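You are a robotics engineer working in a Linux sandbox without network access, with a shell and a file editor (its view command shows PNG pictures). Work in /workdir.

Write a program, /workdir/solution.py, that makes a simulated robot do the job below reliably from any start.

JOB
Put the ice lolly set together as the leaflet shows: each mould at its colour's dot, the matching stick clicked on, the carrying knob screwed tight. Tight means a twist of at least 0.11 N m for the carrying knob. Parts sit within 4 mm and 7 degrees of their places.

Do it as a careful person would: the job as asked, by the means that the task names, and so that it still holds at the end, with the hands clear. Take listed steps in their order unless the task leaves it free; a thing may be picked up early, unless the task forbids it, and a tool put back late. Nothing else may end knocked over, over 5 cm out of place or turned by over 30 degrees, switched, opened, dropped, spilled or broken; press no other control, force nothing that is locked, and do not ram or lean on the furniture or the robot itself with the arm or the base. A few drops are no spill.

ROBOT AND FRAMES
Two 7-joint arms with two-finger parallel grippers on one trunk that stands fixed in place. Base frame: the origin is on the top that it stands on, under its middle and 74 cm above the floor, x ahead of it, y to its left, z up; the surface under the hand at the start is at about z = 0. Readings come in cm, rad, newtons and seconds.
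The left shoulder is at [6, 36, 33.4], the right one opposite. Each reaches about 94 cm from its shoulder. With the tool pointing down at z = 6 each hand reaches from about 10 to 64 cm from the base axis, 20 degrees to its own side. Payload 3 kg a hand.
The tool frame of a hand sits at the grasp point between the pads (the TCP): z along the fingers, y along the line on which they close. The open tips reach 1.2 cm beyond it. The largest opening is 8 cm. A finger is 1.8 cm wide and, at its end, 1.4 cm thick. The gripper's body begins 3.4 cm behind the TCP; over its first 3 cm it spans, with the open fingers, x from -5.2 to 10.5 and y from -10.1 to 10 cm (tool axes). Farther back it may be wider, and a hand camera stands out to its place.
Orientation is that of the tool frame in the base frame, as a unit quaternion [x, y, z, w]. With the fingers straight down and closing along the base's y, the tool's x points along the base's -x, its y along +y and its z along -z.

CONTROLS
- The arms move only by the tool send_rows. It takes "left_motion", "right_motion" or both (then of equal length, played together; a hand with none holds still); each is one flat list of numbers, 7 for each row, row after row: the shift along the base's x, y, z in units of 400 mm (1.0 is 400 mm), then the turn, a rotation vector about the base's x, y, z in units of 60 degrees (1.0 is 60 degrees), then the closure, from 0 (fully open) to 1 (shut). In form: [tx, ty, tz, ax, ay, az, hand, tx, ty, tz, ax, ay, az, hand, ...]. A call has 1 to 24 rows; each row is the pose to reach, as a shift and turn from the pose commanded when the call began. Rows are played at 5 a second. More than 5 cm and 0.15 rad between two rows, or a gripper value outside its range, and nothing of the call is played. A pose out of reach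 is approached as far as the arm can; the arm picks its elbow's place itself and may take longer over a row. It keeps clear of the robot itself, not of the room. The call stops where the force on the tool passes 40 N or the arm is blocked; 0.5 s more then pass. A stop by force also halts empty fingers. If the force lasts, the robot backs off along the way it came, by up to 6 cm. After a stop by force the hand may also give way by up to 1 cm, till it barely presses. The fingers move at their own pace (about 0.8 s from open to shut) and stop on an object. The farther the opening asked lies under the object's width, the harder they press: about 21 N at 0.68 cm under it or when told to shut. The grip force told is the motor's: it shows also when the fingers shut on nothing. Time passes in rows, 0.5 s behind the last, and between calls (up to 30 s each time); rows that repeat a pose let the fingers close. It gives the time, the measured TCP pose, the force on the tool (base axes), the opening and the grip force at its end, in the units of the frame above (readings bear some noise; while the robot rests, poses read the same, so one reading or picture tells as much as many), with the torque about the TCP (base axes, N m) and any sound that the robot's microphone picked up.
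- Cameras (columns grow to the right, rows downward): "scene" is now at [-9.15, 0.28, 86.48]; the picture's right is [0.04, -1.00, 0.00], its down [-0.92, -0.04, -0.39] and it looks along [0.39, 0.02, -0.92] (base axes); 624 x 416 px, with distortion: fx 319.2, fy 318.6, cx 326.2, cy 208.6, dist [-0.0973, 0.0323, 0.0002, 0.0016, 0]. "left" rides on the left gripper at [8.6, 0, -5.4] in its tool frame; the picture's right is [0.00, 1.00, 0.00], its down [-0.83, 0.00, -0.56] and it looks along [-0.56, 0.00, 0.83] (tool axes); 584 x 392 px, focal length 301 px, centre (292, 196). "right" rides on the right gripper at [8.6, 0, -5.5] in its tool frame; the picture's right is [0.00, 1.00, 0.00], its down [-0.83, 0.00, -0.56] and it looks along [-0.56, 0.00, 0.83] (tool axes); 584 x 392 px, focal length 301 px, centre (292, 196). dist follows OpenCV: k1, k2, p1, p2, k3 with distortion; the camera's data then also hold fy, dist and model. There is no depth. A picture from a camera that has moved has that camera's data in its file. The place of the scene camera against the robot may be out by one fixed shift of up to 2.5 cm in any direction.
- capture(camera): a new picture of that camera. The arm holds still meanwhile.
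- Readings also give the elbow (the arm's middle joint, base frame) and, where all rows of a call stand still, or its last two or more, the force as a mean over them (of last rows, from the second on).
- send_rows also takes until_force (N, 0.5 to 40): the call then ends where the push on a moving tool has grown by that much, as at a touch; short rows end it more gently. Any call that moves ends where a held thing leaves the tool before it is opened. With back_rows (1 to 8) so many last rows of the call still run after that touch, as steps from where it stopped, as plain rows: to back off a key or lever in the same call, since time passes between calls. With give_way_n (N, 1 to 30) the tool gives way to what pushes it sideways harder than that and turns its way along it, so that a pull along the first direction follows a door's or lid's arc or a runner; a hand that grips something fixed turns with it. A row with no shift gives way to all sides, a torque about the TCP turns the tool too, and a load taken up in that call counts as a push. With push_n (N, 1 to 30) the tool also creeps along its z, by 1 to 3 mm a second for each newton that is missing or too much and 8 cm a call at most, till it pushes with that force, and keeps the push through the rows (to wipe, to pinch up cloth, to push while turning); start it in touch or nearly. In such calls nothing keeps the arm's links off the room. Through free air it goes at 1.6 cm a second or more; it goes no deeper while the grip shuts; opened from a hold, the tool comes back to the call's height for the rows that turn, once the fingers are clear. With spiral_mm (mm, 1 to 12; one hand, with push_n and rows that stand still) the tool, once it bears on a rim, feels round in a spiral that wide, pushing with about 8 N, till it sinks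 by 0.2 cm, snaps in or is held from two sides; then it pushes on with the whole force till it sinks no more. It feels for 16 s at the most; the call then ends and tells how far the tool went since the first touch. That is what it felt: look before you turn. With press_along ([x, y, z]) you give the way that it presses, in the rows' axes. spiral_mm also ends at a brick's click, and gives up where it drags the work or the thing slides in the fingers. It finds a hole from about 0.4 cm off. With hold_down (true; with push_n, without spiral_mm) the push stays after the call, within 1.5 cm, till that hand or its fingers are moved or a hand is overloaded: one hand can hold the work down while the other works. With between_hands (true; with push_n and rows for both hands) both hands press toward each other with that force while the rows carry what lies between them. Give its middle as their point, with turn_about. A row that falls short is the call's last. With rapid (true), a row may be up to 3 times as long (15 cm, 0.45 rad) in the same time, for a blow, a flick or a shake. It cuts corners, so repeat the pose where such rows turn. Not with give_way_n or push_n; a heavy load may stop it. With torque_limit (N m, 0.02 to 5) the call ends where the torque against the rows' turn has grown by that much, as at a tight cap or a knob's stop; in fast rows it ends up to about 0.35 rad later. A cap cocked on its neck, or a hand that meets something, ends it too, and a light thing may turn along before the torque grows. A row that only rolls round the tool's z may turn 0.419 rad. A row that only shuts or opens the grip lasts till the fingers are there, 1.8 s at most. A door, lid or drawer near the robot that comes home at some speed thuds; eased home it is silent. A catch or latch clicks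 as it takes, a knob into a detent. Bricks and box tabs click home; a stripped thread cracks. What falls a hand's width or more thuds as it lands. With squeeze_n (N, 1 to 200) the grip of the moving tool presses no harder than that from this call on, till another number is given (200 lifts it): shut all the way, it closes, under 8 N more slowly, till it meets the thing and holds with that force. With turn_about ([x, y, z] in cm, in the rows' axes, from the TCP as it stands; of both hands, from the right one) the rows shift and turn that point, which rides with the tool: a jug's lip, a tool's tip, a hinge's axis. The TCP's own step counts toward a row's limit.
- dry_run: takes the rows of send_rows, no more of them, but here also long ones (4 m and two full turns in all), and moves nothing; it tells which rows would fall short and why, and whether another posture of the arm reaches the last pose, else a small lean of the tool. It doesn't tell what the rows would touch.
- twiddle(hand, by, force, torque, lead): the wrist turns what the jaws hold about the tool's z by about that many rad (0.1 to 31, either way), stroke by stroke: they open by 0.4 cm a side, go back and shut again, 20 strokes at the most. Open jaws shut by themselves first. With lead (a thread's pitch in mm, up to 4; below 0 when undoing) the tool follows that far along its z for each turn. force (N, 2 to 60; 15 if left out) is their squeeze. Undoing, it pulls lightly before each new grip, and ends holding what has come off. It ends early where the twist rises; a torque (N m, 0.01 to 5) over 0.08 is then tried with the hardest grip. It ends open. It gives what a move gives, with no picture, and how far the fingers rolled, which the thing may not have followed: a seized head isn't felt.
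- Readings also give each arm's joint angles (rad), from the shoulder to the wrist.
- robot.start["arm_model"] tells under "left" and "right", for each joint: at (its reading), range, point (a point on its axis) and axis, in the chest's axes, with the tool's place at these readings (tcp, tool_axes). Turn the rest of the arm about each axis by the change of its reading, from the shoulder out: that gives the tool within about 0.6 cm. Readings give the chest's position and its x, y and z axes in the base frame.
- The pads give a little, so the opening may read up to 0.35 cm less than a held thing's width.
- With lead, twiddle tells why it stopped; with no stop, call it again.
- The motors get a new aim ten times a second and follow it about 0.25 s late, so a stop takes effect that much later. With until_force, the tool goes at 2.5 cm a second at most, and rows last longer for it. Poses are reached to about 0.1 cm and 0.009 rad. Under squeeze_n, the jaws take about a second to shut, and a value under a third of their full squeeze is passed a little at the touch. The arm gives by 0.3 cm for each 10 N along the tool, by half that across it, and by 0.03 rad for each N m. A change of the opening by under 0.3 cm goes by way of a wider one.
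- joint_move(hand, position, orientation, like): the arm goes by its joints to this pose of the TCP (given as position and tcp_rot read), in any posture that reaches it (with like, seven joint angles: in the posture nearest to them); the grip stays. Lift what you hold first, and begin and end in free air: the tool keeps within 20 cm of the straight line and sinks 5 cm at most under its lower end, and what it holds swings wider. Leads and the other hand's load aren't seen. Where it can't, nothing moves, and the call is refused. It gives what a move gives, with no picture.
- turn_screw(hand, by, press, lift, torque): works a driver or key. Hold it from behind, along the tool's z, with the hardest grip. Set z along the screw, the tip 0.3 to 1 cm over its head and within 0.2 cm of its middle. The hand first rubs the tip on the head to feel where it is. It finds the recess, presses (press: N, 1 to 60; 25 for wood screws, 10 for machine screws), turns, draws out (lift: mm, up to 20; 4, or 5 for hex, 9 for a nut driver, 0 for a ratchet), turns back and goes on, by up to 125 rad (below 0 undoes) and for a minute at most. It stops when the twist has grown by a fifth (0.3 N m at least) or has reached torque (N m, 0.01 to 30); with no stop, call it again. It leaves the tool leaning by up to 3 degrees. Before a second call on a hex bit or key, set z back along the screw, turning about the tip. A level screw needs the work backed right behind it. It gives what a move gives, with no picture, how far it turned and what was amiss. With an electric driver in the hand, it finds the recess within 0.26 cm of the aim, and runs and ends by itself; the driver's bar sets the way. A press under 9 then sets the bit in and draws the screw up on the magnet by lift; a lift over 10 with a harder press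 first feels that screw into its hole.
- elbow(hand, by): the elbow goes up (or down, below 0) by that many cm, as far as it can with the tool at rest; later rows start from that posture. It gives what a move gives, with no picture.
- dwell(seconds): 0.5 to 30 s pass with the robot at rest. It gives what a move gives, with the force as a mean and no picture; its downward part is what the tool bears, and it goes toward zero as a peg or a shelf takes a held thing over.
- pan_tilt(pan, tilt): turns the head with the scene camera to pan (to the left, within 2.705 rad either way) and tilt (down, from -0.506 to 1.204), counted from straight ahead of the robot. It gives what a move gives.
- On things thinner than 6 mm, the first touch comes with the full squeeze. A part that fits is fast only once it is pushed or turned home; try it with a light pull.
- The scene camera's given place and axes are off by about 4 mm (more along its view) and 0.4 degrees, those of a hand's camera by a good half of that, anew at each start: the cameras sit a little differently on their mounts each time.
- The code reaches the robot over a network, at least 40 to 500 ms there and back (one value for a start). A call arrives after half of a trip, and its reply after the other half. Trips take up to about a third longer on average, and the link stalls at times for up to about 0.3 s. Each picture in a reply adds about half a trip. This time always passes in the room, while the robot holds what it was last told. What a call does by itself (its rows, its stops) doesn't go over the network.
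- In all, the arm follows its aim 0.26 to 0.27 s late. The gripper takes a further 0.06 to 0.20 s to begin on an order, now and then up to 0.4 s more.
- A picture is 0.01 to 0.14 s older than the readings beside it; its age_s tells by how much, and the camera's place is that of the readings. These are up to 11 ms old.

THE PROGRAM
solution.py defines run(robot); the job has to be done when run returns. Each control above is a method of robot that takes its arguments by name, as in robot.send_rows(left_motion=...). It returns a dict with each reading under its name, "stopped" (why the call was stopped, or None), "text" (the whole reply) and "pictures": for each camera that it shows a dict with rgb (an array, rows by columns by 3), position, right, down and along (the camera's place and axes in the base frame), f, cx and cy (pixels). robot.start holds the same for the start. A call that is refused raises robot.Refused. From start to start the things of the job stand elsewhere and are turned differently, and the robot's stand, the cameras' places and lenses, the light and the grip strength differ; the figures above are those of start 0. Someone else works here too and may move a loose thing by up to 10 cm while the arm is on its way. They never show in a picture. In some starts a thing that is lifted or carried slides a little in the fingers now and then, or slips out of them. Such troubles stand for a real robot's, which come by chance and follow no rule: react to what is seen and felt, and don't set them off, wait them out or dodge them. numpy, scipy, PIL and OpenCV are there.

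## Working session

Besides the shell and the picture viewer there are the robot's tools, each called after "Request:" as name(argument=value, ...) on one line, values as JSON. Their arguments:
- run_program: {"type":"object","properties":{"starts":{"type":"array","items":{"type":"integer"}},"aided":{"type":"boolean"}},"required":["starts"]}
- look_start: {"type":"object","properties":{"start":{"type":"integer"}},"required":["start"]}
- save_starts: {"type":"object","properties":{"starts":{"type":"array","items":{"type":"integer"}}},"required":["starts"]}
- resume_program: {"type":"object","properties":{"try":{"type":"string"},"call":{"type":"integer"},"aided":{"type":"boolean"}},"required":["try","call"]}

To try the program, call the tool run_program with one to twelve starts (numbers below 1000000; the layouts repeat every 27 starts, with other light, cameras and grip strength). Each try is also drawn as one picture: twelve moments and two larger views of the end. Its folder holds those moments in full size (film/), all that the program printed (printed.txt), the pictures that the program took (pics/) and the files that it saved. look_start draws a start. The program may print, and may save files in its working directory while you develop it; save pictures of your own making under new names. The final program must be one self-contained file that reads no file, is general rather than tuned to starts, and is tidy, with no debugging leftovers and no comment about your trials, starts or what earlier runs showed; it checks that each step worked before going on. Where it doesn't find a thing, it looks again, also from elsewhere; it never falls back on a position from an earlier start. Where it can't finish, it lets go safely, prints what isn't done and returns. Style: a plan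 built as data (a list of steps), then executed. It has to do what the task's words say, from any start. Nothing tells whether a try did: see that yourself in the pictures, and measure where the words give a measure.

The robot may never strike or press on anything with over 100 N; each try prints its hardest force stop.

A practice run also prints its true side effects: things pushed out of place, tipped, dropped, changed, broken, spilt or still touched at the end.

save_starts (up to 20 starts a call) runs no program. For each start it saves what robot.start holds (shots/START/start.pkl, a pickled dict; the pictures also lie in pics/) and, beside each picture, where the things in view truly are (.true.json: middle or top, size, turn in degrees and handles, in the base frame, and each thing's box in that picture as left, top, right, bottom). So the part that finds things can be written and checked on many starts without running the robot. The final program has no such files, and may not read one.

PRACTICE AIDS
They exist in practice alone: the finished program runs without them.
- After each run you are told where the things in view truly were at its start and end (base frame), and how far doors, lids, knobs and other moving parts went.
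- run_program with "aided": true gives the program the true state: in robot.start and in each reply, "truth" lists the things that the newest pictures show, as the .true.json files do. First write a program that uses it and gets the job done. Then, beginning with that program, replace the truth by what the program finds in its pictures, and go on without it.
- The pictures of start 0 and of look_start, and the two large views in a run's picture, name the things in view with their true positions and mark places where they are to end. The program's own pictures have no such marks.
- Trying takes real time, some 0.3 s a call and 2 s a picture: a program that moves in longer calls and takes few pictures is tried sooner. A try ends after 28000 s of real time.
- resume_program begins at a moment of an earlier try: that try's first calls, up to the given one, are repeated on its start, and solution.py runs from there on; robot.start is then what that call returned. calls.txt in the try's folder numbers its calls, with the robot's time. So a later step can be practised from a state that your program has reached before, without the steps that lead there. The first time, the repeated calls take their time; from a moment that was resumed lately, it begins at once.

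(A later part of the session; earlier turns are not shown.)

```bash
cd /workdir && cat src/60_robot.py src/70_looking.py
```

```text
# ----------------------------------------------------------------------------
# Driving the robot.
# ----------------------------------------------------------------------------

EMPTY = 0.08


class Trouble(Exception):
    """Something went other than planned."""


class NoWay(Trouble):
    """An arm cannot get to where it should; nothing else has happened."""


class Hand:
    """One arm with its gripper and camera, as last read.

    aim is the pose last commanded; held is the pose of the load in the tool's frame, and
    release the opening that lets go of it.
    """

    def __init__(self, name, start):
        self.name, self.lens = name, Lens()
        self.arm = Arm(start["arm_model"][name], np.array(start["chest position"]))
        self.read(start)
        self.aim, self.closure = self.tool, 0.0
        self.load, self.held, self.release = None, np.eye(4), WIDEST
        self.barred = []

    def read(self, reply):
        self.q = np.array(reply[self.name + "_joint angles"])
        self.tool = pose(Rotation.from_quat(reply[self.name + "_tcp_rot"]).as_matrix(),
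                         reply[self.name + "_position"])
        self.opening = reply[self.name + "_opening"]
        self.torque = np.array(reply[self.name + "_wrist_torque"])

    def lag(self, goal):
        """The shift that is missing from the tool to a pose."""
        return (goal - self.tool)[:3, 3]

    def room_to_roll(self):
        """How far the last joint lets the tool turn anticlockwise and clockwise."""
        return (self.q[6] - self.arm.low[6], self.arm.high[6] - self.q[6])[::int(self.arm.mirror)]

    def carried(self, without=None):
        """The gripper and its load, in the tool's frame."""
        boxes = gripper(self.opening)
        return boxes if self.load in (None, without) else boxes + self.load.shape.boxes.at(self.held)

    def outline(self, without=None):
        """The arm and all it carries as boxes, for telling what they hide."""
        frames = self.arm.frames(self.q)
        links = Boxes(frames[BALL_LINK] @ shift(self.arm.ball_places), np.outer(BALL_RADIUS, [0.9] * 3))
        return links + self.arm.foot + self.carried(without).at(self.tool)

    def unbarred(self, q):
        """Which postures are unlike those that the arm would not go to."""
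        return np.abs(q[:, None] - np.reshape(self.barred, (-1, 7))).max(-1).min(-1, initial=9) > 0.2


class Robot:
    """Moves the two hands clear of each other and of what the scene holds."""

    def __init__(self, link, scene):
        self.link, self.scene = link, scene
        self.hands = [Hand(name, link.start) for name in HANDS]
        self.dice, self.sounds, self.stopped = np.random.default_rng(0), [], ""

    def other(self, hand):
        return self.hands[hand is self.hands[0]]

    def holder(self, part):
        return next((hand for hand in self.hands if hand.load is part), None)

    def call(self, control, **arguments):
        reply = getattr(self.link, control)(**arguments)
        for hand in self.hands:
            hand.read(reply)
        self.sounds.append(str(reply.get("heard")))
        self.stopped = reply["stopped"] or ""
        for hand in self.hands:
            if hand.load and hand.opening < EMPTY:
                hand.load, self.scene.outdated = None, True
                for either in self.hands:
                    either.aim = either.tool
                raise Trouble("it slipped out of the fingers")
        return reply

    def picture(self, hand, of_load=None):
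        picture = self.link.capture(camera=hand.name)["pictures"][hand.name]
        return View(picture, hand.tool, hand.lens, joined(either.outline(of_load) for either in self.hands))

    def space(self, hand, carried, other_at=RESTING, without=()):
        """The hand's space with the other arm in some posture, or with only that arm's root."""
        other = self.other(hand)
        solids = self.scene.solids(without) + other.arm.foot
        frames = other.arm.frames(RESTING if other_at is None else other_at)
        if other_at is None:
            return Space(hand.arm, carried, solids, other.arm.balls(frames)[ROOT_BALLS])
        return Space(hand.arm, carried, solids + other.carried().at(frames[6]), other.arm.balls(frames))

    def travel(self, hand, goal, tool=None):
        """Goes through free air to a posture; tool is the exact pose wanted there.

        Where the robot will not take a leg, other and roomier ways are tried.
        """
        barred = []
        for margin in TRAVEL_MARGIN * np.array([1, 2.5, 4, 2.5, 1.5, 1]):
            space = self.space(hand, hand.carried(), self.other(hand).q)
            way = space.route(hand.q, goal, self.dice, margin, barred)
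            if way is None and not barred:
                break
            for q in [q for a, b in zip([hand.q] + way, way) for q in space.legs(a, b)] if way else []:
                if not self.swing(hand, q, tool if q is way[-1] and tool is not None else hand.arm.tool(q)):
                    barred.append((hand.q + q) / 2)
                    break
                if q is way[-1]:
                    return
        hand.barred.append(goal)
        raise NoWay(f"no way for the {hand.name} arm")

    def swing(self, hand, q, tool, halvings=3):
        """Goes straight to a posture; tells whether the robot took it.  With a load it may take only short legs."""
        try:
            reply = self.call("joint_move", hand=hand.name, position=tool[:3, 3].tolist(), like=q.tolist(),
                              orientation=Rotation.from_matrix(tool[:3, :3]).as_quat().tolist())
        except self.link.Refused:
            middle = (hand.q + q) / 2
            return (hand.load is not None and halvings > 0
                    and self.swing(hand, middle, hand.arm.tool(middle), halvings - 1)
                    and self.swing(hand, q, tool, halvings - 1))
        hand.aim = hand.tool if reply["stopped"] else tool
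        if reply["stopped"]:
            self.scene.outdated = True
            raise Trouble(f"the {hand.name} arm was stopped on its way")
        return np.abs(hand.q - q).max() < 0.4

    def rest(self, hand):
        """Takes an arm up and back; if the other arm bars its way, that one goes first."""
        if np.abs(hand.q - RESTING).max() > 0.15:
            try:
                self.travel(hand, RESTING)
            except NoWay:
                self.travel(self.other(hand), RESTING)
                self.travel(hand, RESTING)

    def go(self, hand, goal, tool=None):
        """Travels with the other arm out of the way."""
        self.rest(self.other(hand))
        self.travel(hand, goal, tool)

    def rows(self, hand, poses, **options):
        """Plays poses as rows; tells whether they ran to their end."""
        steps = difference(hand.aim, np.array(poses))
        rows = np.column_stack([steps / np.repeat([40.0, np.pi / 3], 3), np.full(len(steps), hand.closure)])
        reply = self.call("send_rows", **{hand.name + "_motion": rows.ravel().tolist()}, **options)
        fell_short = any("out of reach" in key for key in reply) and length(hand.lag(poses[-1])) > 0.3
        if fell_short or "measured" in self.stopped:
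            hand.aim = hand.tool
        elif reply["stopped"]:
            share = -hand.lag(hand.aim) @ steps[-1, :3] / (steps[-1, :3] @ steps[-1, :3] + 1e-9)
            hand.aim = nudged(hand.aim, share * steps[-1])
        else:
            hand.aim = poses[-1]
        return not (reply["stopped"] or fell_short)

    def glide(self, hand, goal, step=1.5, **options):
        """Moves the tool in a straight line and lets it come to rest; tells whether it got there."""
        move = difference(hand.aim, goal)
        count = int(max(length(move[:3]) / step, length(move[3:]) / 0.08)) + 1
        poses = list(nudged(hand.aim, np.linspace(0, 1, count + 1)[1:, None] * move)) + [goal]
        return all(self.rows(hand, some, **options) for some in batches(poses, 24))

    def roll(self, hand, angle, advance=0.0, **options):
        """Turns the tool clockwise about its own axis while it goes ahead along it."""
        shares = np.linspace(0, 1, int(abs(angle) / 0.3) + 2)[1:]
        return self.rows(hand, hand.aim @ turn(2, angle * shares) @ shift(np.outer(shares, advance * EZ)), **options)

    def jaws(self, hand, opening, **options):
        hand.closure = float(np.clip(1 - opening / WIDEST, 0, 1))
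        self.rows(hand, [hand.aim], **options)
# ----------------------------------------------------------------------------
# Looking with the hand cameras.
# ----------------------------------------------------------------------------

# From where to where the left hand looks over its half of the table; the right does the same.
OVERVIEW = [((50, 38, 44), (48, 42, 0)), ((34, 42, 42), (24, 42, 0)),
            ((26, 14, 42), (24, 26, 0)), ((46, 6, 42), (38, 6, 0))]
FROM_ELSEWHERE = [((30, 4, 40), (10, 10, 0)), ((26, 26, 40), (46, 30, 0)), ((54, 26, 44), (64, 32, 0)),
                  ((52, 44, 40), (34, 30, 0)), ((28, 46, 42), (8, 54, 0))]
CLOSE = 22.0
FAINT = 0.3
SLID = np.array([0.4, 0.08, 0.3, 0.012, 0.012, 0.012])
PIVOTED = np.array([0.8, 0.12, 0.8, 0.02, 0.25, 0.02])
ASKEW = np.array([0.6, 0.3, 0.6, 0.15, 0.25, 0.15])
NEAR_BY = np.array([0.4, 0.4, 0.3, 0.06, 0.06, 0.08])
STANDING = np.array([0.4, 0.4, 0.03, 0.003, 0.003, 0.08])
IN_RACK = np.array([0.3, 0.3, 1e-3, 1e-4, 1e-4, 0.03])


def clarity(edges):
    """Like match, but for however little of the outline is in view; None if that is too little."""
    contrast = np.concatenate([np.zeros(0)] + [found.contrast for found in edges])
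    return contrast.mean() if len(contrast) > 20 else None


def is_missing(seen, least):
    """Whether a clarity shows that a thing is not there, as against hidden."""
    return seen is not None and seen < least


class Eyes:
    def __init__(self, robot):
        self.robot, self.scene = robot, robot.scene

    def look(self, hands, eyes, target, eye_costs):
        """A picture of the target from one of the eyes, or None if no hand gets there."""
        cameras = frame_along(target - eyes, EY)[:, None] @ turn(2, np.arange(12) * np.pi / 6)
        cameras[..., :3, 3] = eyes[:, None]
        tools = cameras.reshape(-1, 4, 4) @ inverse(CAMERA_MOUNT)
        options = []
        for hand in hands:
            space = self.robot.space(hand, hand.carried())
            fitting = np.flatnonzero(space.solids.gap(space.carried.at(tools)) > TRAVEL_MARGIN)
            q, index = hand.arm.postures(tools[fitting], margin=0.15)
            cost = hand.arm.awkwardness(q) + 0.2 * length(q - hand.q) + eye_costs[fitting[index] // 12]
            q, cost = q[hand.unbarred(q)], cost[hand.unbarred(q)]
            best = space.cheapest(q, cost)
            if best is not None:
                options.append((cost[best], hand, q[best]))
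        for _, hand, q in sorted(options, key=lambda option: option[0]):
            with contextlib.suppress(NoWay):
                self.robot.go(hand, q)
                return self.robot.picture(hand)
        return None

    def look_from(self, hand, eye, target):
        asides = np.concatenate([[0 * EX, 4 * EZ], ring(4, 0, 4), ring(6, 7, 4)])
        view = self.look([hand], eye + asides, np.array(target, float), 0.08 * length(asides))
        return [view] if view else []

    def look_closely(self, part):
        """A picture of a part from near by, from a side that it has not been seen from yet."""
        points, middle = apply(part.pose, probes(part.shape)[0]), part.pose[:3, 3]
        directions, solids = sphere_points(130)[:39], self.scene.solids([part]) + self.scene.feet
        costs = 1 - directions[:, 2] + [4 * solids.hides(middle + CLOSE * way, points).mean() for way in directions]
        for view in self.close_views(part):
            costs += 2 * ramp(directions @ unit(view.eye() - middle), 0.65, 1)
        return self.look(self.robot.hands, middle + CLOSE * directions, middle, costs)

    @staticmethod
    def close_views(part):
        return [view for view in part.views if length(view.eye() - part.pose[:3, 3]) < CLOSE + 4]

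    def sweep(self, outlooks):
        views = []
        for hand in self.robot.hands:
            side = np.array([1, np.sign(hand.arm.shoulder[1]), 1])
            own = [view for eye, target in outlooks for view in self.look_from(hand, side * eye, side * target)]
            if own:
                hand.lens.balance(own)
            views += own
        return views

    def view_rack(self):
        """Pictures of the rack from both of its long sides, with both hands."""
        views = []
        for hand, ahead in zip(self.robot.hands, (1, -1)):
            middle = apply(self.scene.rack.pose, [RACK_TOP * EZ])[0]
            for eye in apply(self.scene.rack.pose, [(5 * ahead, 12, 30), (-5 * ahead, -12, 30)]):
                views += self.look_from(hand, eye, middle)
        return views

    def survey(self, outlooks):
        """Finds everything anew, and learns how the cameras sit on their mounts."""
        scene, lenses = self.scene, [hand.lens for hand in self.robot.hands]
        for hand in self.robot.hands:
            self.robot.rest(hand)
        scene.unseen, scene.outdated = UNSEEN, True
        views = self.sweep(outlooks)
        rack = find_rack(views)
        if rack is None:
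            views += self.sweep(FROM_ELSEWHERE)
            rack = find_rack(views)
        if rack is None:
            raise Trouble("the rack is not to be seen")
        wanted = [part for part in scene.parts.values() if not part.is_set and not self.robot.holder(part)]
        for part in wanted:
            part.forget()
        scene.move_rack(rack)
        scene.move_rack(calibrate(views, lenses, scene.rack.pose, scene.in_rack()))
        scene.find_furniture(views)
        scene.find_parts(views, wanted)
        scene.find_block(views)
        scene.move_rack(calibrate(views + self.view_rack(), lenses, scene.rack.pose, scene.in_rack()))
        scene.outdated = False

    def lose_track(self, thing):
        self.scene.outdated = True
        return Trouble(f"the {thing.name} is not where it was")

    def locate(self, part):
        """Makes sure of a part's pose; one that lies about is looked at from near by."""
        if part.pose is None:
            self.survey(OVERVIEW + FROM_ELSEWHERE)
        if part.pose is None:
            raise Trouble(f"the {part.name} is not to be seen")
        for _ in range(4):
            if part.match > GOOD_MATCH and (part.pose[2, 2] > 0.99 or len(self.close_views(part)) > 1):
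                return
            view = self.look_closely(part)
            if view is None:
                return
            part.views = part.views + [view]
            if len(part.views) > 1:
                part.pose, part.match = fit_part(part.views, part, part.pose, self.scene.solids([part]))
                if part.match < GOOD_MATCH:
                    self.scene.find_near(part.views, part, part.pose[:3, 3], upright=False)
                if is_missing(self.refit(part, view, NEAR_BY / 4)[1], FAINT):
                    raise self.lose_track(part)

    def refit(self, part, view, spread=NEAR_BY):
        """A part's pose in one new picture, and how clearly it is there."""
        solids = self.scene.solids([part])
        if stands(part.shape, part.pose):
            T, edges = fit([view], part.top(), stood_up(part.shape, part.pose), solids, np.minimum(spread, STANDING))
        else:
            T, edges = fit([view], part.outlines(), part.pose, solids, spread)
        return T, clarity(edges)

    def confirm(self, hand, part):
        """Updates the pose of the part that the hand hovers over; earlier pictures count if they agree."""
        view = self.robot.picture(hand)
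        T, seen = self.refit(part, view)
        if seen is None:
            return
        least = FAINT if part.shape is KNOB else 0.4 if part.lies() else 0.7
        if seen < least or unlike(part.shape, T, part.pose) > 2:
            raise self.lose_track(part)
        if part.lies():
            agreed, edges = fit(self.close_views(part) + [view], part.outlines(), part.pose, self.scene.solids([part]))
            if (clarity([found for found in edges if found.view is view]) or 0) > seen - 0.1:
                T = agreed
        part.pose = T

    def inspect(self, hand, views, may_pivot=True):
        """Measures how the load lies in the fingers; the first view is the hand's own.

        Gives how clearly it is there, or None if too little of it would be in view.
        """
        tool, solids = views[0].given @ inverse(CAMERA_MOUNT), self.scene.furniture()

        def attempt(guess, spread, doubt):
            T, edges = fit(views, hand.load.outlines(), tool @ guess @ hand.held, solids, spread, frame=tool)
            return match(edges) - doubt, inverse(tool) @ T, clarity(edges)

        best = attempt(np.eye(4), SLID, 0)
        guesses = [(np.eye(4), PIVOTED, 0.04), (np.eye(4), ASKEW, 0.08)]
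        guesses += [(turn(1, pitch) @ shift(x, 0, z), PIVOTED, 0.04 + 0.1 * abs(pitch))
                    for pitch, x, z in itertools.product((0, -0.3, 0.3, -0.6, 0.6), (-0.5, 0.5), (0, 1))]
        guesses += [(turn(axis, angle), ASKEW, 0.1) for axis in (0, 2) for angle in (-0.3, 0.3)]
        for k, guess in enumerate(guesses if may_pivot and best[2] is not None else []):
            if k > 1 and (best[2] or 0) > 0.75:
                break
            best = max(best, attempt(*guess), key=lambda one: one[0])
        if (best[2] or 0) > (0.45 if may_pivot else 0.6):
            hand.held = best[1]
        return best[2]

    def find_rack_again(self, views, hiding):
        """Updates the rack's pose from its dots."""
        rack, edges = fit(views, [(DOTS[colour], colour) for colour in COLOURS], self.scene.rack.pose, hiding,
                          IN_RACK, (0.8, 0.4, 0.2, 0.15))
        if is_missing(clarity(edges), 0.4):
            raise self.lose_track(self.scene.rack)
        self.scene.move_rack(rack)

    def find_seat(self, hand, view, seat):
        """Where the load has to go, from a picture taken above its seat."""
        scene, part = self.scene, hand.load
        load = part.shape.boxes.at(hand.tool @ hand.held)
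        if part.shape is not STICK:
            self.find_rack_again([view], scene.in_rack() + load)
            return scene.rack.pose @ seat
        with contextlib.suppress(Trouble):
            self.find_rack_again([view], scene.in_rack() + load)
        mould = scene.parts[f"{part.colour} mould"]
        mould.pose, edges = fit([view], [(MOUTH, part.colour)], scene.rack.pose @ mould.seat,
                                scene.in_rack([mould]) + load, IN_RACK * [1, 1, 1, 1, 1, 2], (0.6, 0.4, 0.2, 0.15))
        if is_missing(clarity(edges), 0.4):
            raise self.lose_track(mould)
        return mould.pose @ inverse(mould.seat) @ seat

    def sits_right(self, part, views):
        """Whether pictures show the part in its seat."""
        T, edges = fit(views, part.top(), part.pose, self.scene.in_rack([part]), STANDING)
        return not is_missing(clarity(edges), 0.35) and self.scene.off_seat(part, T) < 1.0

    def review(self):
        """Looks the set over; a part that is not seen in its seat is no longer taken as set."""
        scene = self.scene
        if scene.outdated:
            self.survey(OVERVIEW)
        views = self.view_rack()
        self.find_rack_again(views, scene.in_rack())
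        for part in [part for part in scene.parts.values() if part.is_set and not self.sits_right(part, views)]:
            print(f"The {part.name} is not seen in its seat.")
            part.is_set, part.is_tight, scene.outdated = False, False, True
```

```bash
cd /workdir && cat src/40_things.py src/55_scene.py; cat tools/ev.sh; cat tools/devlog.py; cat build.py
```

```text
# ----------------------------------------------------------------------------
# The things of the job.  Each has its z along its upright axis and its x along
# its longer side.
# ----------------------------------------------------------------------------

def rounded(width, depth, radius, z):
    """The outline of a rectangle with round corners."""
    angle = np.pi / 2 * (np.arange(4)[:, None] + np.linspace(0, 1, 4))
    corner = np.array([[1, 1], [-1, 1], [-1, -1], [1, -1]]) * [width / 2 - radius, depth / 2 - radius]
    xy = corner[:, None] + radius * np.stack([np.cos(angle), np.sin(angle)], -1)
    return np.column_stack([xy.reshape(-1, 2), np.full(16, z)])


def slab(width, depth, radius, low, high):
    return np.concatenate([rounded(width, depth, radius, z) for z in (low, high)])


def ring(radius, z, count=12):
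    angle = 2 * np.pi * np.arange(count) / count
    return np.column_stack([radius * np.cos(angle), radius * np.sin(angle), np.full(count, z)])


def rod(radius, low, high):
    return np.concatenate([ring(radius, low), ring(radius, high)])


def tongue(width, thickness, root, tip):
    """A flat bar along z with a round end."""
    angle, out = np.linspace(0, np.pi, 7), np.sign(tip - root) * width / 2
    side = [(width / 2 * np.cos(a), tip - out + out * np.sin(a)) for a in angle]
    side += [(-width / 2, root), (width / 2, root)]
    return np.array([(x, y, z) for x, z in side for y in (-thickness / 2, thickness / 2)])


class Shape:
    """Convex pieces, each given by its corners, and boxes that enclose them.

    The heights are those of its middle where it stands upright: on the table or in a holder.
    A hole is the outline of an opening that faces up.
    """

    def __init__(self, *pieces, boxes=None, heights=(), is_round=False, is_hole=False):
        self.pieces, self.heights, self.is_round, self.is_hole = pieces, heights, is_round, is_hole
        self.points = np.concatenate(pieces)
        self.boxes = boxes or Boxes.spanning(*[np.stack([p.min(0), p.max(0)], -1) for p in pieces])


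COLOURS = ("red", "orange", "yellow", "green", "blue", "purple")

MOULD = Shape(np.concatenate([rounded(3.95, 1.95, 0.45, -4.0), rounded(4.6, 2.6, 0.5, 4.0)]),
              boxes=Boxes.spanning((-2.3, 2.3, -1.3, 1.3, 0, 4), (-2.12, 2.12, -1.12, 1.12, -4, 0)),
              heights=(4.0, 4.5, 6.2))
MOUTH = Shape(rounded(4.28, 2.3, 0.42, 4.0), is_hole=True)
STICK = Shape(tongue(1.2, 0.3, 0.3, -4.7), slab(3.8, 1.8, 0.3, 0.3, 0.9),
              slab(5.4, 3.2, 0.8, 0.9, 1.3), tongue(2.2, 1.2, 1.3, 4.7), heights=(4.7, 5.9, 7.6))
KNOB = Shape(rod(0.75, -5.15, -3.55), rod(0.6, -3.55, 3.45), rod(1.57, 3.45, 5.15),
             heights=(5.15, 5.65, 7.35, 11.0), is_round=True)
TOPS = {MOULD: MOUTH, STICK: STICK, KNOB: Shape(KNOB.pieces[-1])}

RACK_TOP, STUD_TOP, STAND_TOP, BLOCK_TOP = 5.14, 6.3, 6.8, 2.2
RACK = Shape(slab(22.6, 13.6, 0, 0, RACK_TOP), slab(0.7, 0.7, 0, RACK_TOP, STUD_TOP))
RACK_SLOTS = {colour: np.array([7.2 * (k % 3 - 1), 3.4 if k < 3 else -3.4, 0]) for k, colour in enumerate(COLOURS)}
RACK_DOTS = {colour: np.array([x, np.sign(y) * 5.75, RACK_TOP]) for colour, (x, y, _) in RACK_SLOTS.items()}
DOTS = {colour: Shape(ring(0.755, 0, 24) + dot) for colour, dot in RACK_DOTS.items()}

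BLOCK = Shape(slab(24, 23, 0, 0, BLOCK_TOP))
BLOCK_SLOTS = np.array([(x, y, 4.5) for x in (-7.8, 0, 7.8) for y in (0, 7.5)])

# The drying stand is a bridge: a plate on two walls.
STAND_HALF = np.array([12.5, 8.5])
STAND = Shape(slab(*2 * STAND_HALF, 0, 0, STAND_TOP),
              boxes=Boxes.spanning((-12.5, 12.5, -8.5, 8.5, 6.1, STAND_TOP),
                                   (-12.5, -11.8, -8.5, 8.5, 0, 6.1), (11.8, 12.5, -8.5, 8.5, 0, 6.1)))
ABOVE_STAND = Boxes.spanning((-13.7, 13.7, -9.7, 9.7, 6.1, 20))

# The leaflet stands like a tent; its printed side faces its -y.
LEAFLET_FOOT, LEAFLET_TOP = np.array([0, -9.65, 0]), np.array([0, 3.75, 26.5])
LEAFLET = Shape(
    np.array([edge + [x, 0, 0] for edge in (LEAFLET_FOOT, LEAFLET_TOP) for x in (-21, 21)]),
    boxes=(Boxes.spanning((-21, 21, 0, 0.6, 0, 29.7)).at(shift(LEAFLET_FOOT) @ turn(0, -0.468))
           + Boxes.spanning((-21, 21, -4, 9.65, 0, 9), (-21, 21, 0, 8, 9, 19), (-21, 21, 3, 6, 19, 26.5))))


class Thing:
    """Something on the table.  Its pose is None while it is in a hand or its place is not known."""

    def __init__(self, name, shape, colour="white"):
        self.name, self.shape, self.colour = name, shape, colour
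        self.pose = None

    def solids(self):
        return Boxes() if self.pose is None else self.shape.boxes.at(self.pose)


class Stand(Thing):
    """The drying stand; home is where it stood before it was slid aside."""

    home = None

    @property
    def is_home(self):
        return self.home is None or (self.pose is not None and length(self.pose[:3, 3] - self.home) < 2)


class Part(Thing):
    """A thing that belongs on the rack, at seat in the rack's frame."""

    def __init__(self, name, shape, colour, seat):
        super().__init__(name, shape, colour)
        self.seat, self.is_set, self.is_tight, self.was_pressed = seat, False, False, False
        self.match, self.views, self.failed_grips = 0.0, [], []
        self.tracked_as = "pale" if colour == "white" else colour

    def forget(self):
        self.pose, self.match, self.views, self.is_set = None, 0.0, [], False

    def lies(self):
        return self.pose is not None and self.pose[2, 2] < 0.85

    def is_in_holder(self):
        return not self.lies() and self.pose[2, 3] > self.shape.heights[0] + 0.25

    def top(self):
        """The outline that shows best while it stands in a holder."""
        return [(TOPS[self.shape], self.tracked_as)]

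    def outlines(self, colour=None):
        shapes = (MOULD, MOUTH) if self.shape is MOULD else (self.shape,)
        return [(shape, colour or self.tracked_as) for shape in shapes]
# ----------------------------------------------------------------------------
# What is known of the room.
# ----------------------------------------------------------------------------

HEAD = Boxes.spanning((-5.3, 5.3, -5.3, 5.3, 0, 8), (-11, 7.5, -3, 3, 7, 12), (-12, 2.2, -2.5, 2.5, 10, 95))
UNSEEN = Boxes.spanning((16, 100, -100, 100, 0, 27))
GOOD_MATCH, POOR_MATCH = 0.6, 0.3


class Scene:
    def __init__(self, start):
        self.rack, self.block, self.leaflet = Thing("rack", RACK), Thing("block", BLOCK), Thing("leaflet", LEAFLET)
        self.stand = Stand("stand", STAND)
        parts = [Part(f"{colour} {kind}", shape, colour, shift(RACK_SLOTS[colour] + height * EZ))
                 for kind, shape, height in (("mould", MOULD, 4.5), ("stick", STICK, 7.6)) for colour in COLOURS]
        self.parts = {part.name: part for part in parts + [Part("knob", KNOB, "white", shift(0, 0, 11.0))]}
        self.things = {"stand": self.stand, **self.parts}
        self.head = HEAD.at(turn(2, start["head pan, tilt"][0]))
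        arms = [Arm(start["arm_model"][name], start["chest position"]) for name in HANDS]
        self.feet = joined(arm.foot + column(5.8, -33, 0).at(shift(arm.shoulder)) for arm in arms)
        self.back, self.right, self.left = 66.0, -52.0, 50.0
        self.heaps, self.unseen, self.outdated = Boxes(), UNSEEN, True

    def furniture(self, without=()):
        """The table, the walls with the window's sill and handle, and the large things on it."""
        back, right = self.back + 0.8, self.right - 1.5
        room = Boxes.spanning((-100, 100, -100, 100, -10, 0), (back, 110, -100, 100, 0, 200),
                              (-100, 100, -110, right, 0, 200), (back - 6.5, back, -100, 100, 17, 25),
                              (back - 7, back, -100, 100, 52, 72))
        things = [thing for thing in (self.rack, self.block, self.stand, self.leaflet) if thing not in without]
        return room + self.head + joined(thing.solids() for thing in things)

    def solids(self, without=()):
        loose = [part.solids() for part in self.parts.values() if part not in without]
        return self.furniture(without) + self.unseen + joined(loose + [self.heaps] * (self.heaps not in without))

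    def in_rack(self, without=()):
        return joined(part.solids() for part in self.parts.values() if part.is_set and part not in without)

    def lying_near(self, part):
        """The other parts that lie so near a part, or near each other, that they may touch."""
        group = [part]
        for member in group:
            group += [other for other in self.parts.values()
                      if other.lies() and other not in group and apart(other.pose, member.pose)[0] < 10]
        return group[1:]

    def off_seat(self, part, T):
        return unlike(part.shape, T, self.rack.pose @ part.seat)

    def move_rack(self, T):
        for part in self.parts.values():
            if part.is_set:
                part.pose = T @ inverse(self.rack.pose) @ part.pose
        self.rack.pose = T

    def on_stand(self):
        within = ABOVE_STAND.at(self.stand.pose)
        return [part for part in self.parts.values()
                if part.pose is not None and within.nearest(part.pose[:3, 3] + EZ) < 0]

    def move_stand(self, by):
        for thing in self.on_stand() + [self.stand]:
            thing.pose = shift(by) @ thing.pose

    @contextlib.contextmanager
    def supposing(self, gone):
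        """Within this, some parts are gone, and things may be moved for a trial."""
        poses = {thing: thing.pose for thing in self.things.values()}
        for part in gone:
            part.pose = None
        try:
            yield
        finally:
            for thing, T in poses.items():
                thing.pose = T

    def find_furniture(self, views):
        self.back, self.right, self.left = find_table(views)
        volume = Volume(views, (-5, -80, 0), (85, 80, 20), 1.0)
        self.leaflet.pose = find_leaflet(volume, self.rack.pose)
        self.stand.pose = find_stand(volume, self.rack.solids() + self.leaflet.solids() + self.feet,
                                     (8, self.right + 6), (self.back - 6, self.left - 6))
        self.heaps, self.unseen = find_heaps(volume, self.left), Boxes()

    def find_parts(self, views, wanted):
        """Looks for upright parts first, since they hide and explain much of the rest."""
        fixed = self.furniture() + self.heaps + self.feet
        volume = Volume(views, (-8, self.right, 0.5), (self.back, self.left + 12, 13), 1.0, fixed[1:])
        free = fixed.nearest(volume.points) > 0.3
        agreement = {colour: presence(volume, colour, fixed) * free for colour in {part.colour for part in wanted}}
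        for upright in (True, False):
            for part in wanted:
                twins = joined(other.solids() for other in self.parts.values()
                               if other is not part and other.colour == part.colour and other.match > GOOD_MATCH)
                apart_from_twins = twins.nearest(volume.points) > 1.5
                for place in sightings(volume, agreement[part.colour] * apart_from_twins):
                    if part.match < GOOD_MATCH + 0.08:
                        self.find_near(views, part, place, upright)

    def find_block(self, views):
        """Once most moulds are out of the block, it is taken to stay where it is."""
        moulds = [part.pose for part in self.parts.values()
                  if part.shape is MOULD and part.match > GOOD_MATCH and self.off_seat(part, part.pose) > 2]
        known, self.block.pose = self.block.pose, None
        found = find_block(views, moulds, self.solids()[1:] + self.feet)
        self.block.pose = known if found is None else found

    def find_near(self, views, part, place, upright):
        doubtful = [other for other in self.parts.values() if other is part or other.match < GOOD_MATCH]
        found = find_part(views, part, place, self.solids(doubtful), upright)
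        if found[1] > max(part.match, POOR_MATCH):
            part.pose, part.match, part.views = found
#!/bin/bash
# ev.sh RUN [from to]: events only, or all lines of calls from..to
f=/workdir/runs/$1/dev.txt
if [ -z "$2" ]; then grep -v '^\[[0-9]* [0-9]*s\]    \|\]   pic' $f | cut -c1-${W:-190}
else awk -v a=$2 -v b=$3 '{n=substr($1,2)+0; if(n>=a&&n<=b) print}' $f | sed "s/{'until_force': /uf/; s/send_rows/rows/; s/joint_move/jm/; s/stopped in row/row/; s/ hand)//" | cut -c1-${W:-190}; fi
# ---- development logging (never part of the final program)
import pickle, sys, time, traceback
np.set_printoptions(precision=2, suppress=True, linewidth=200)
_LOG = dict(events=[], pics=[]); _OUT = open('dev.txt', 'w'); _S = dict(truth={}, t=0.0, n=0, w=None)
def _say(*a): print(f"[{_S['n']} {_S['t']:.0f}s]", *a, file=_OUT, flush=True)
def _true(part):
    return _S['truth'].get('carrying knob' if part.name == 'knob' else 'lolly rack' if part.name == 'rack' else part.name.replace(' ', ' lolly '))
def _err(part, T):
    t = _true(part)
    if t is None or T is None: return ''
    yaw = (np.degrees(np.arctan2(T[1, 0], T[0, 0])) - t['yaw'] + 90) % 180 - 90
    return f" ERR {T[:3, 3] - t['centre']} tilt {np.degrees(np.arccos(T[2, 2].clip(-1, 1))):.0f}/{t['tilt']} yaw {yaw:.0f}"
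def _state(w):
    s = w.scene
    return dict(parts={n: (p.pose, p.match, p.is_set) for n, p in s.parts.items()}, rack=s.rack.pose, stand=s.stand.pose, block=s.block.pose, leaf=s.leaflet.pose,
                heaps=(s.heaps.T, s.heaps.half), table=(s.back, s.right, s.left),
                hands={h.name: dict(q=h.q, tool=h.tool, opening=h.opening, held=h.held, load=h.load and h.load.name, release=h.release, off=h.lens.offset, gains=h.lens.gains) for h in w.robot.hands})
class _Link:
    def __init__(s, link): s.link, s.start, s.Refused = link, link.start, link.Refused
    def __getattr__(s, name):
        def call(**k):
            _S['n'] += 1; before = _state(_S['w'])['hands']
            try: r = getattr(s.link, name)(**k)
            except s.link.Refused as e:
                _LOG.setdefault('jm', []).append((False, k.get('hand'), k.get('like'), before)); _say('REFUSED', name, str(e)[:200], k.get('hand'), np.array(k.get('like', [])), 'from', [h.q for h in _S['w'].robot.hands]); raise
            _S['t'] = r.get('time', _S['t'])
            if name == 'capture':
                _S['truth'] = {t['name']: t for t in r.get('truth') or []}
                p = dict(r['pictures'][k['camera']]); p['rgb'] = cv2.imencode('.png', np.asarray(p['rgb']))[1]
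                _LOG['pics'].append(dict(n=_S['n'], cam=k['camera'], pic=p, truth=_S['truth'], state=_state(_S['w'])))
                _say('  pic', len(_LOG['pics']) - 1, k['camera'])
            else:
                h = k.get('hand') or ('left' if 'left_motion' in k else 'right')
                _say('  ', name, h, np.array(r[h + '_position']), 'o', r[h + '_opening'], 'F', r[h + '_wrist_force'], 'Tz', r[h + '_wrist_torque'][2],
                     {a: b for a, b in k.items() if a not in ('hand', 'position', 'like', 'orientation') and 'motion' not in a} or '', (r['stopped'] or '').replace('the force on the tool changed by as much as was asked; the commanded pose now lies on the row\'s line, as far along as the tool got', 'FORCE')[:150],
                     'HEARD ' + str(r['heard']) if r.get('heard') else '', 'SHORT' if any('out of reach' in a for a in r) else '',
                     f"DQ like {np.array(k['like'])} got {np.array(r[h + '_joint angles'])}" if 'like' in k and np.abs(np.array(r[h + '_joint angles']) - k['like']).max() > 0.15 else '')
                _S['last'] = r
                if 'like' in k: _LOG.setdefault('jm', []).append((True, h, k['like'], before))
            return r
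        return call
def _wrap(cls, name, show):
    f = getattr(cls, name)
    def g(self, *a, **k):
        t = time.process_time(); r = f(self, *a, **k)
        _say(name, show(self, r, *a, **k), f'({time.process_time() - t:.1f}s)'); return r
    setattr(cls, name, g)
def _grip(g, sh):
    b = grips_of(sh)[g.number]
    return f"z{b.tool[2, 3]:.1f} w{g.width} p{np.degrees(np.arccos(-b.tool[2, 2].clip(-1, 1))):.0f} s{g.short} k{np.degrees(apart(b.tool, g.tool)[1]):.0f}"
_wrap(Planner, 'pick', lambda s, r, p: (_LOG['events'].append(('pick', p.name, _state(_S['w']))), f'{p.name} cost {r.cost:.1f} {r.hand.name} {_grip(r.grip, p.shape)} q{r.posture} out{r.way_out[0]}' if r.hand else f'{p.name} NONE')[1])
_wrap(Planner, 'passing', lambda s, r, g, o: f'{_grip(r[0], g.load.shape)}')
_wrap(Eyes, 'survey', lambda s, r, o: (_LOG['events'].append(('survey', '', _state(_S['w']))), ' '.join(f'{n[:3]}{n.split()[-1][0]}:{p.match:.2f}' for n, p in s.scene.parts.items()))[1])
_wrap(Eyes, 'refit', lambda s, r, p, v, *a: f'{p.name} {r[1] and round(float(r[1]), 2)} moved {difference(p.pose, r[0])}' + _err(p, r[0]))
_wrap(Eyes, 'inspect', lambda s, r, h, v, **k: f'{h.load.name} {r and round(r, 2)} held {h.held[:3, 3]} z{h.held[:3, 2]}' + _err(h.load, h.tool @ h.held))
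_wrap(Eyes, 'find_seat', lambda s, r, h, v, seat: f'{r[:3, 3]}' + (_err(s.scene.parts[h.load.colour + ' mould'], raised(r, -3.1)) if h.load.shape is STICK else _err(s.scene.rack, raised(s.scene.rack.pose, 3.2))))
_wrap(Eyes, 'sits_right', lambda s, r, p, v: f'{p.name} {r} off {(inverse(s.scene.rack.pose @ p.seat) @ p.pose)[:3, 3]}' + _err(p, p.pose))
_wrap(Eyes, 'confirm', lambda s, r, h, p: f'{p.name}' + _err(p, p.pose))
_wrap(Worker, 'press_on_top', lambda s, r, h, p, f: f'{p.name} z {p.pose[2, 3]:.2f}')
_wrap(Planner, 'clearing', lambda s, r, p, w: f'{p.name} worth {w:.1f} by {r[0]} {[o.name for o in r[1]]}')
_wrap(Worker, 'slide_stand', lambda s, r, by: f'{by} stand {s.scene.stand.pose[:3, 3]} yaw {np.degrees(np.arctan2(*s.scene.stand.pose[1::-1, 0])):.0f} home {s.scene.stand.home}')
_wrap(Worker, 'put_down', lambda s, r, h: f'{h.name} {h.tool[:3, 3]}')
_route = Space.route
def _route2(self, start, goal, dice, margin, barred):
    t = time.process_time(); r = _route(self, start, goal, dice, margin, barred); t = time.process_time() - t
    if r is None or t > 2:
        _say('route', 'NONE' if r is None else len(r), f'({t:.1f}s)')
        _LOG.setdefault('routes', []).append((_S['n'], r, start, goal, margin, list(barred), 'left' if self.arm.shoulder[1] > 0 else 'right', _state(_S['w'])))
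    return r
Space.route = _route2
_rows = Robot.rows
def _rows2(self, hand, poses, **o):
    r = _rows(self, hand, poses, **o)
    if r: _LOG.setdefault('lags', []).append((_S['n'], difference(hand.tool, poses[-1]), difference(poses[0], poses[-1]), len(poses), hand.q))
    return r
Robot.rows = _rows2
_winit = Worker.__init__
def _init(self, link): _winit(self, link); _S['w'] = self
Worker.__init__ = _init
_print = print
def print(*a, **k):
    _print(*a, **k)
    if 'file' not in k:
        _say('PRINT', *a); e = sys.exc_info()[1]
        if _S['w']: _LOG['events'].append(('print', str(a[0]), _state(_S['w'])))
        if e is not None and not isinstance(e, Trouble): _print('BUG', traceback.format_exc()[-700:])
_run = run
def run(robot):
    _LOG['start'] = {k: v for k, v in robot.start.items() if k != 'pictures'}
    try: _run(_Link(robot))
    except Exception: print(traceback.format_exc()[-900:])
    finally:
        _LOG['events'].append(('end', '', _state(_S['w']))); pickle.dump(_LOG, open('log.pkl', 'wb')); _print(f"calls {_S['n']} pics {len(_LOG['pics'])} cpu {time.process_time():.0f}")
import glob,sys
def build(out='solution.py',extra=(),upto='99'):
    parts=[open(f).read().strip('\n') for f in sorted(glob.glob('/workdir/src/*.py')) if f.split('/')[-1][:2]<=upto]+[open(f).read().strip('\n') for f in extra]
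    open('/workdir/'+out,'w').write('\n\n\n'.join(parts)+'\n')
if __name__=='__main__':
    build('core.py'); build('solution.py',sys.argv[1:])
```

```bash
cd /workdir && for s in 540 544 546 547 554; do echo == $s; grep -n PRINT runs/027_start$s/dev.txt | cut -c1-200; done; grep -n "yellow stick" runs/027_start546/dev.txt | cut -c1-200 | head -30
```

```text
== 540
322:[253 554s] PRINT Trying to click the red stick on: it has slid in the fingers.
622:[495 1074s] PRINT The lolly set is put together.
== 544
428:[334 738s] PRINT Trying to start the carrying knob on its stud: the fingers did not get all the way in.
576:[467 1038s] PRINT Trying to look the set over: the rack is not where it was.
578:[468 1043s] PRINT The lolly set is put together.
== 546
117:[95 186s] PRINT Trying to set the red mould at its dot: it slipped out of the fingers.
289:[231 468s] PRINT Trying to click the orange stick on: the orange stick is not where it was.
657:[540 1065s] PRINT The lolly set is put together.
== 547
505:[398 815s] PRINT Trying to start the carrying knob on its stud: it did not go into its seat.
615:[489 1004s] PRINT The lolly set is put together.
== 554
656:[527 1171s] PRINT The lolly set is put together.
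234:[189 371s] refit yellow stick 0.93 moved [-0.   -0.02 -0.03 -0.    0.   -0.  ] ERR [-0.07 -0.04 -0.05] tilt 105/106 yaw 0 (0.1s)
240:[194 384s] refit yellow stick 0.94 moved [-0.02 -0.01 -0.01 -0.01 -0.    0.  ] ERR [-0.09 -0.04 -0.01] tilt 105/106 yaw -1 (0.1s)
241:[194 384s] pick yellow stick cost 5.5 right z-3.6 w0.3 p120 s0.5 k45 q[ 0.08  0.33 -0.19  2.34  0.29  0.98  0.93] out[4.   0.   0.25] (13.5s)
246:[198 403s] refit yellow stick 0.92 moved [-0.04 -0.09 -0.23  0.02  0.04  0.01] ERR [-0.1  -0.12 -0.23] tilt 104/106 yaw 0 (0.1s)
247:[198 403s] confirm yellow stick ERR [-0.06 -0.04 -0.04] tilt 105/106 yaw -0 (0.3s)
255:[205 415s] inspect yellow stick None held [-3.02 -0.    2.11] z[-0.87 -0.    0.5 ] ERR [-1.06  1.48 -0.97] tilt 138/112 yaw -24 (0.1s)
264:[212 430s] inspect yellow stick 0.92 held [-4.2  -0.03  0.12] z[-1.   -0.    0.01] ERR [ 0.12 -0.32 -0.03] tilt 5/5 yaw 0 (0.8s)
271:[218 440s] inspect yellow stick 0.87 held [ 0.17 -0.    3.17] z[-0. -0. -1.] ERR [-0.06 -0.06  0.07] tilt 5/5 yaw -0 (0.2s)
276:[222 449s] inspect yellow stick 0.81 held [ 0.11 -0.01  3.25] z[-0. -0. -1.] ERR [-0.07  0.05  0.01] tilt 1/0 yaw -0 (0.1s)
651:[539 1060s] sits_right yellow stick True off [-0.04 -0.07  0.  ] ERR [-0.12  0.16 -0.1 ] tilt 0/0 yaw -0 (0.2s)
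```

```bash
cd /workdir && W=170 tools/ev.sh 027_start546 194 212; echo; W=170 tools/ev.sh 027_start544 326 336
```

```text
[194 384s]   pic 48 right
[194 384s] refit yellow stick 0.94 moved [-0.02 -0.01 -0.01 -0.01 -0.    0.  ] ERR [-0.09 -0.04 -0.01] tilt 105/106 yaw -1 (0.1s)
[194 384s] pick yellow stick cost 5.5 right z-3.6 w0.3 p120 s0.5 k45 q[ 0.08  0.33 -0.19  2.34  0.29  0.98  0.93] out[4.   0.   0.25] (13.5s)
[195 399s]    rows right [ 49.24 -40.83  14.25] o 3.4 F [0.1, 0.2, 0.5] Tz -0.01     
[196 402s]    jm right [ 49.45 -39.39  12.68] o 3.4 F [0.4, -0.3, -0.4] Tz 0.01     
[197 403s]    jm right [ 47.4  -38.26   8.3 ] o 3.4 F [-0.5, 0.4, 0.2] Tz -0.01     
[198 403s]   pic 49 right
[198 403s] refit yellow stick 0.92 moved [-0.04 -0.09 -0.23  0.02  0.04  0.01] ERR [-0.1  -0.12 -0.23] tilt 104/106 yaw 0 (0.1s)
[198 403s] confirm yellow stick ERR [-0.06 -0.04 -0.04] tilt 105/106 yaw -0 (0.3s)
[199 405s]    rows right [ 47.39 -38.28   8.22] o 3.4 F [0.4, 0.7, 0.2] Tz -0.01     
[200 408s]    rows right [ 45.13 -37.05   3.85] o 3.4 F [0.2, -0.1, -0.2] Tz -0.01 uf3.0}    
[201 409s]    rows right [ 45.09 -36.95   4.12] o 1.9 F [-2.6, 2.4, 9.8] Tz -0.28     
[202 411s]    rows right [ 49.06 -37.05   4.52] o 1.48 F [-3.5, 0.5, 9.9] Tz -0.18 uf10}    
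[203 413s]    rows right [ 49.18 -37.03   6.63] o 0.28 F [-0.2, -0.2, 0.9] Tz -0.01 uf10}    
[204 415s]    rows right [ 49.1  -37.17   9.64] o 0.28 F [0.2, -0.5, -0.7] Tz 0.02 uf10}    
[205 415s]   pic 50 right
[205 415s] inspect yellow stick None held [-3.02 -0.    2.11] z[-0.87 -0.    0.5 ] ERR [-1.06  1.48 -0.97] tilt 138/112 yaw -24 (0.1s)
[205 415s] passing z3.3 w1.2 p0 s0.0 k0 (1.5s)
[206 419s]    rows left [43.22 35.99 64.36] o 2.61 F [-0.2, 0.6, 0.9] Tz 0.01     
[207 420s]    jm right [ 49.1  -37.15  23.67] o 0.28 F [-1.2, 0.2, 0.0] Tz 0.01     
[208 424s]    jm right [ 39.86 -23.42  20.72] o 0.28 F [0.8, 0.1, -0.6] Tz -0.02     
[209 427s]    jm right [ 35.02 -13.76  22.88] o 0.28 F [0.6, 0.9, 0.6] Tz 0.04     
[210 430s]    jm left [31.94 -8.72 33.35] o 2.61 F [-0.6, 0.4, 0.4] Tz 0.03     
[211 430s]   pic 51 right
[212 430s]   pic 52 left
[212 430s] inspect yellow stick 0.92 held [-4.2  -0.03  0.12] z[-1.   -0.    0.01] ERR [ 0.12 -0.32 -0.03] tilt 5/5 yaw 0 (0.8s)

[326 723s]    jm right [ 43.29 -35.98  64.38] o 4.45 F [-0.7, -0.3, 1.4] Tz -0.02     
[327 726s]    jm right [51.19  3.6  36.36] o 4.45 F [-0.2, -0.5, -0.2] Tz 0.01     
[328 729s]    jm right [24.31 33.57 26.5 ] o 4.45 F [0.6, 0.1, 0.0] Tz -0.02     
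[329 730s]    jm right [21.88 35.47 14.95] o 4.45 F [0.7, 0.6, 0.3] Tz 0.03     
[330 730s]   pic 65 right
[330 730s] refit knob 0.72 moved [-0.15  0.01 -0.1  -0.    0.   -0.07] ERR [ 0.    0.04 -0.1 ] tilt 0/0 yaw 74 (0.1s)
[330 730s] confirm knob ERR [ 0.    0.04 -0.1 ] tilt 0/0 yaw 74 (0.1s)
[331 732s]    rows right [21.72 35.47 14.78] o 4.45 F [-0.3, 0.6, 0.1] Tz 0.01     
[332 735s]    rows right [21.01 36.11 10.91] o 4.45 F [-0.1, 0.4, 0.1] Tz -0.01 uf3.0}   SHORT 
[333 736s]    rows right [21.01 36.11 10.91] o 4.45 F [-0.4, 0.8, 0.6] Tz 0.01     
[334 738s]    rows right [21.96 35.3  15.84] o 4.45 F [-0.4, -0.1, 0.2] Tz -0.02     
[334 738s] PRINT Trying to start the carrying knob on its stud: the fingers did not get all the way in.
[334 738s] pick knob cost 5.2 right z4.4 w3.1 p45 s0.0 k0 q[ 1.18  0.99 -0.06  1.13  0.84  1.34  1.02] out[-0.    0.    0.25] (3.9s)
[335 743s]    rows right [21.95 35.3  15.83] o 4.45 F [-0.5, -0.1, 0.1] Tz -0.01     
[336 746s]    jm right [20.09 28.81 29.09] o 4.45 F [0.2, -0.1, -0.4] Tz 0.0     
```

```bash
cd /workdir && cat tools/pv.py; cat tools/rl.py; cat tools/moved.py
```

```text
"""pv.py RUN out.png k[:part] ... : pictures with the believed outline of a part."""
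from rl import *
R=Run(sys.argv[1]); ims=[]
for a in sys.argv[2:]:
    k,_,n=a.partition(':'); n=n.replace('_',' ')
    k=int(k) if k[0]!='c' else max(i for i,P in enumerate(R.pics) if P['n']<=int(k[1:]))
    w,h,v,t=R.view(k); items=[]
    if n:
        p=w.scene.parts[n]; hd=w.robot.holder(p); items=[(p.shape,hd.tool@hd.held if hd else p.pose,(255,0,255))]
    im=draw(v,items,sc=1); cv2.putText(im,f'{k} c{R.pics[k]["n"]} {h.name}',(5,15),0,.5,(0,255,255)); ims.append(im)
tile(ims,min(3,len(ims)) if len(ims)!=4 else 2,'view/pv.png')
"""Replay loader for runs made with devlog."""
from dev import *
class Link:
    def __init__(s,d): s.start=d
class Run:
    def __init__(s,name):
        s.dir=f'/workdir/runs/{name}' if not name.startswith('/') else name
        s.start=int(re.search(r'start(\d+)',name).group(1)); s.L=pickle.load(open(s.dir+'/log.pkl','rb'))
        s.d=s.L.get('start') or pickle.load(open(f'/workdir/shots/{s.start%27}/start.pkl','rb')); s.pics=s.L['pics']; s.events=s.L['events']
    def worker(s,st):
        w=Worker(Link(s.d)); sc=w.scene
        sc.rack.pose,sc.stand.pose,sc.leaflet.pose=st['rack'],st['stand'],st['leaf']; sc.heaps=Boxes(*st['heaps']); sc.block.pose=st.get('block'); sc.back,sc.right,sc.left=st['table']
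        if st['leaf'] is not None: sc.unseen=Boxes(); sc.outdated=False
        for n,p in sc.parts.items(): p.pose,p.match,p.is_set=st['parts'][n]
        for h in w.robot.hands:
            x=st['hands'][h.name]; h.q,h.tool,h.opening,h.held,h.release=x['q'],x['tool'],x['opening'],x['held'],x['release']; h.aim=h.tool
            h.load=sc.parts[x['load']] if x['load'] else None; h.lens.offset,h.lens.gains=x['off'],x['gains']
        return w
    def view(s,k,w=None,of_load=True):
        """worker at picture k (or the lenses of w), hand, view, truth"""
        P=s.pics[k]; w2=s.worker(P['state']); h=w2.robot.hands[P['cam']=='right']
        p=dict(P['pic']); p['rgb']=cv2.imdecode(p['rgb'],1)
        ld=next((x.load for x in w2.robot.hands if x.load),None) if of_load else None
        v=View(p,h.tool,(w or w2).robot.hands[P['cam']=='right'].lens,joined(x.outline(ld) for x in w2.robot.hands)); v.k=k
        return w2,h,v,P['truth']
def tname(n): return 'carrying knob' if n=='knob' else 'lolly rack' if n=='rack' else n.replace(' ',' lolly ')
def show_edges(v,edges,T,sc=3,centre=None,size=(500,900)):
    im=cv2.resize(v.rgb[...,::-1].astype(np.uint8),None,fx=sc,fy=sc,interpolation=cv2.INTER_CUBIC)
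    for e in edges:
        if e.view is not v: continue
        for (u,x),wt in zip((e.pixels+.5)*sc,e.weights):
            if wt>0.05: cv2.circle(im,(int(u),int(x)),1+int(wt>0.5),(0,0,255),-1)
        for u,x in (v.project(apply(T,e.points))[0]+.5)*sc: cv2.circle(im,(int(u),int(x)),1,(255,0,0),-1)
    u,x=((v.project(np.asarray(T[:3,3] if centre is None else centre))[0])*sc).clip(-1e4,1e4)
    return cv2.warpAffine(im,np.float32([[1,0,size[0]/2-u],[0,1,size[1]/2-x]]),size)
"""Lists things that moved between pictures while not in a hand."""
from rl import *
np.set_printoptions(precision=1,suppress=True,linewidth=200)
for name in sys.argv[1:]:
    R=Run(name); last={}; held=set(); print('==',name)
    for k,P in enumerate(R.pics):
        loads={tname(h['load']) for h in P['state']['hands'].values() if h['load']}
        for n in loads: last.pop(n,None)
        for n,t in P['truth'].items():
            if n in loads or 'centre' not in t or 'window' in n: continue
            if n in last:
                k0,n0,t0=last[n]; d=np.array(t['centre'])-t0['centre']; dy=(t.get('yaw',0)-t0.get('yaw',0)+180)%360-180; dt=(t.get('tilt') or 0)-(t0.get('tilt') or 0)
                inrack=any(tname(m)==n and s[2] for m,s in P['state']['parts'].items())
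                if (length(d)>0.6 or abs(dy)>6 or abs(dt)>6) and not inrack: print(f'  calls {n0}-{P["n"]} pics {k0}-{k} {n}: {np.array(t0["centre"])} by {d} yaw {dy:.0f} tilt {dt:.0f}')
            last[n]=k,P['n'],t
```

```bash
cd /workdir && ./py tools/pv.py 027_start546 c189:yellow_stick c194:yellow_stick c198:yellow_stick c205:yellow_stick
```

```text
(no output)
```

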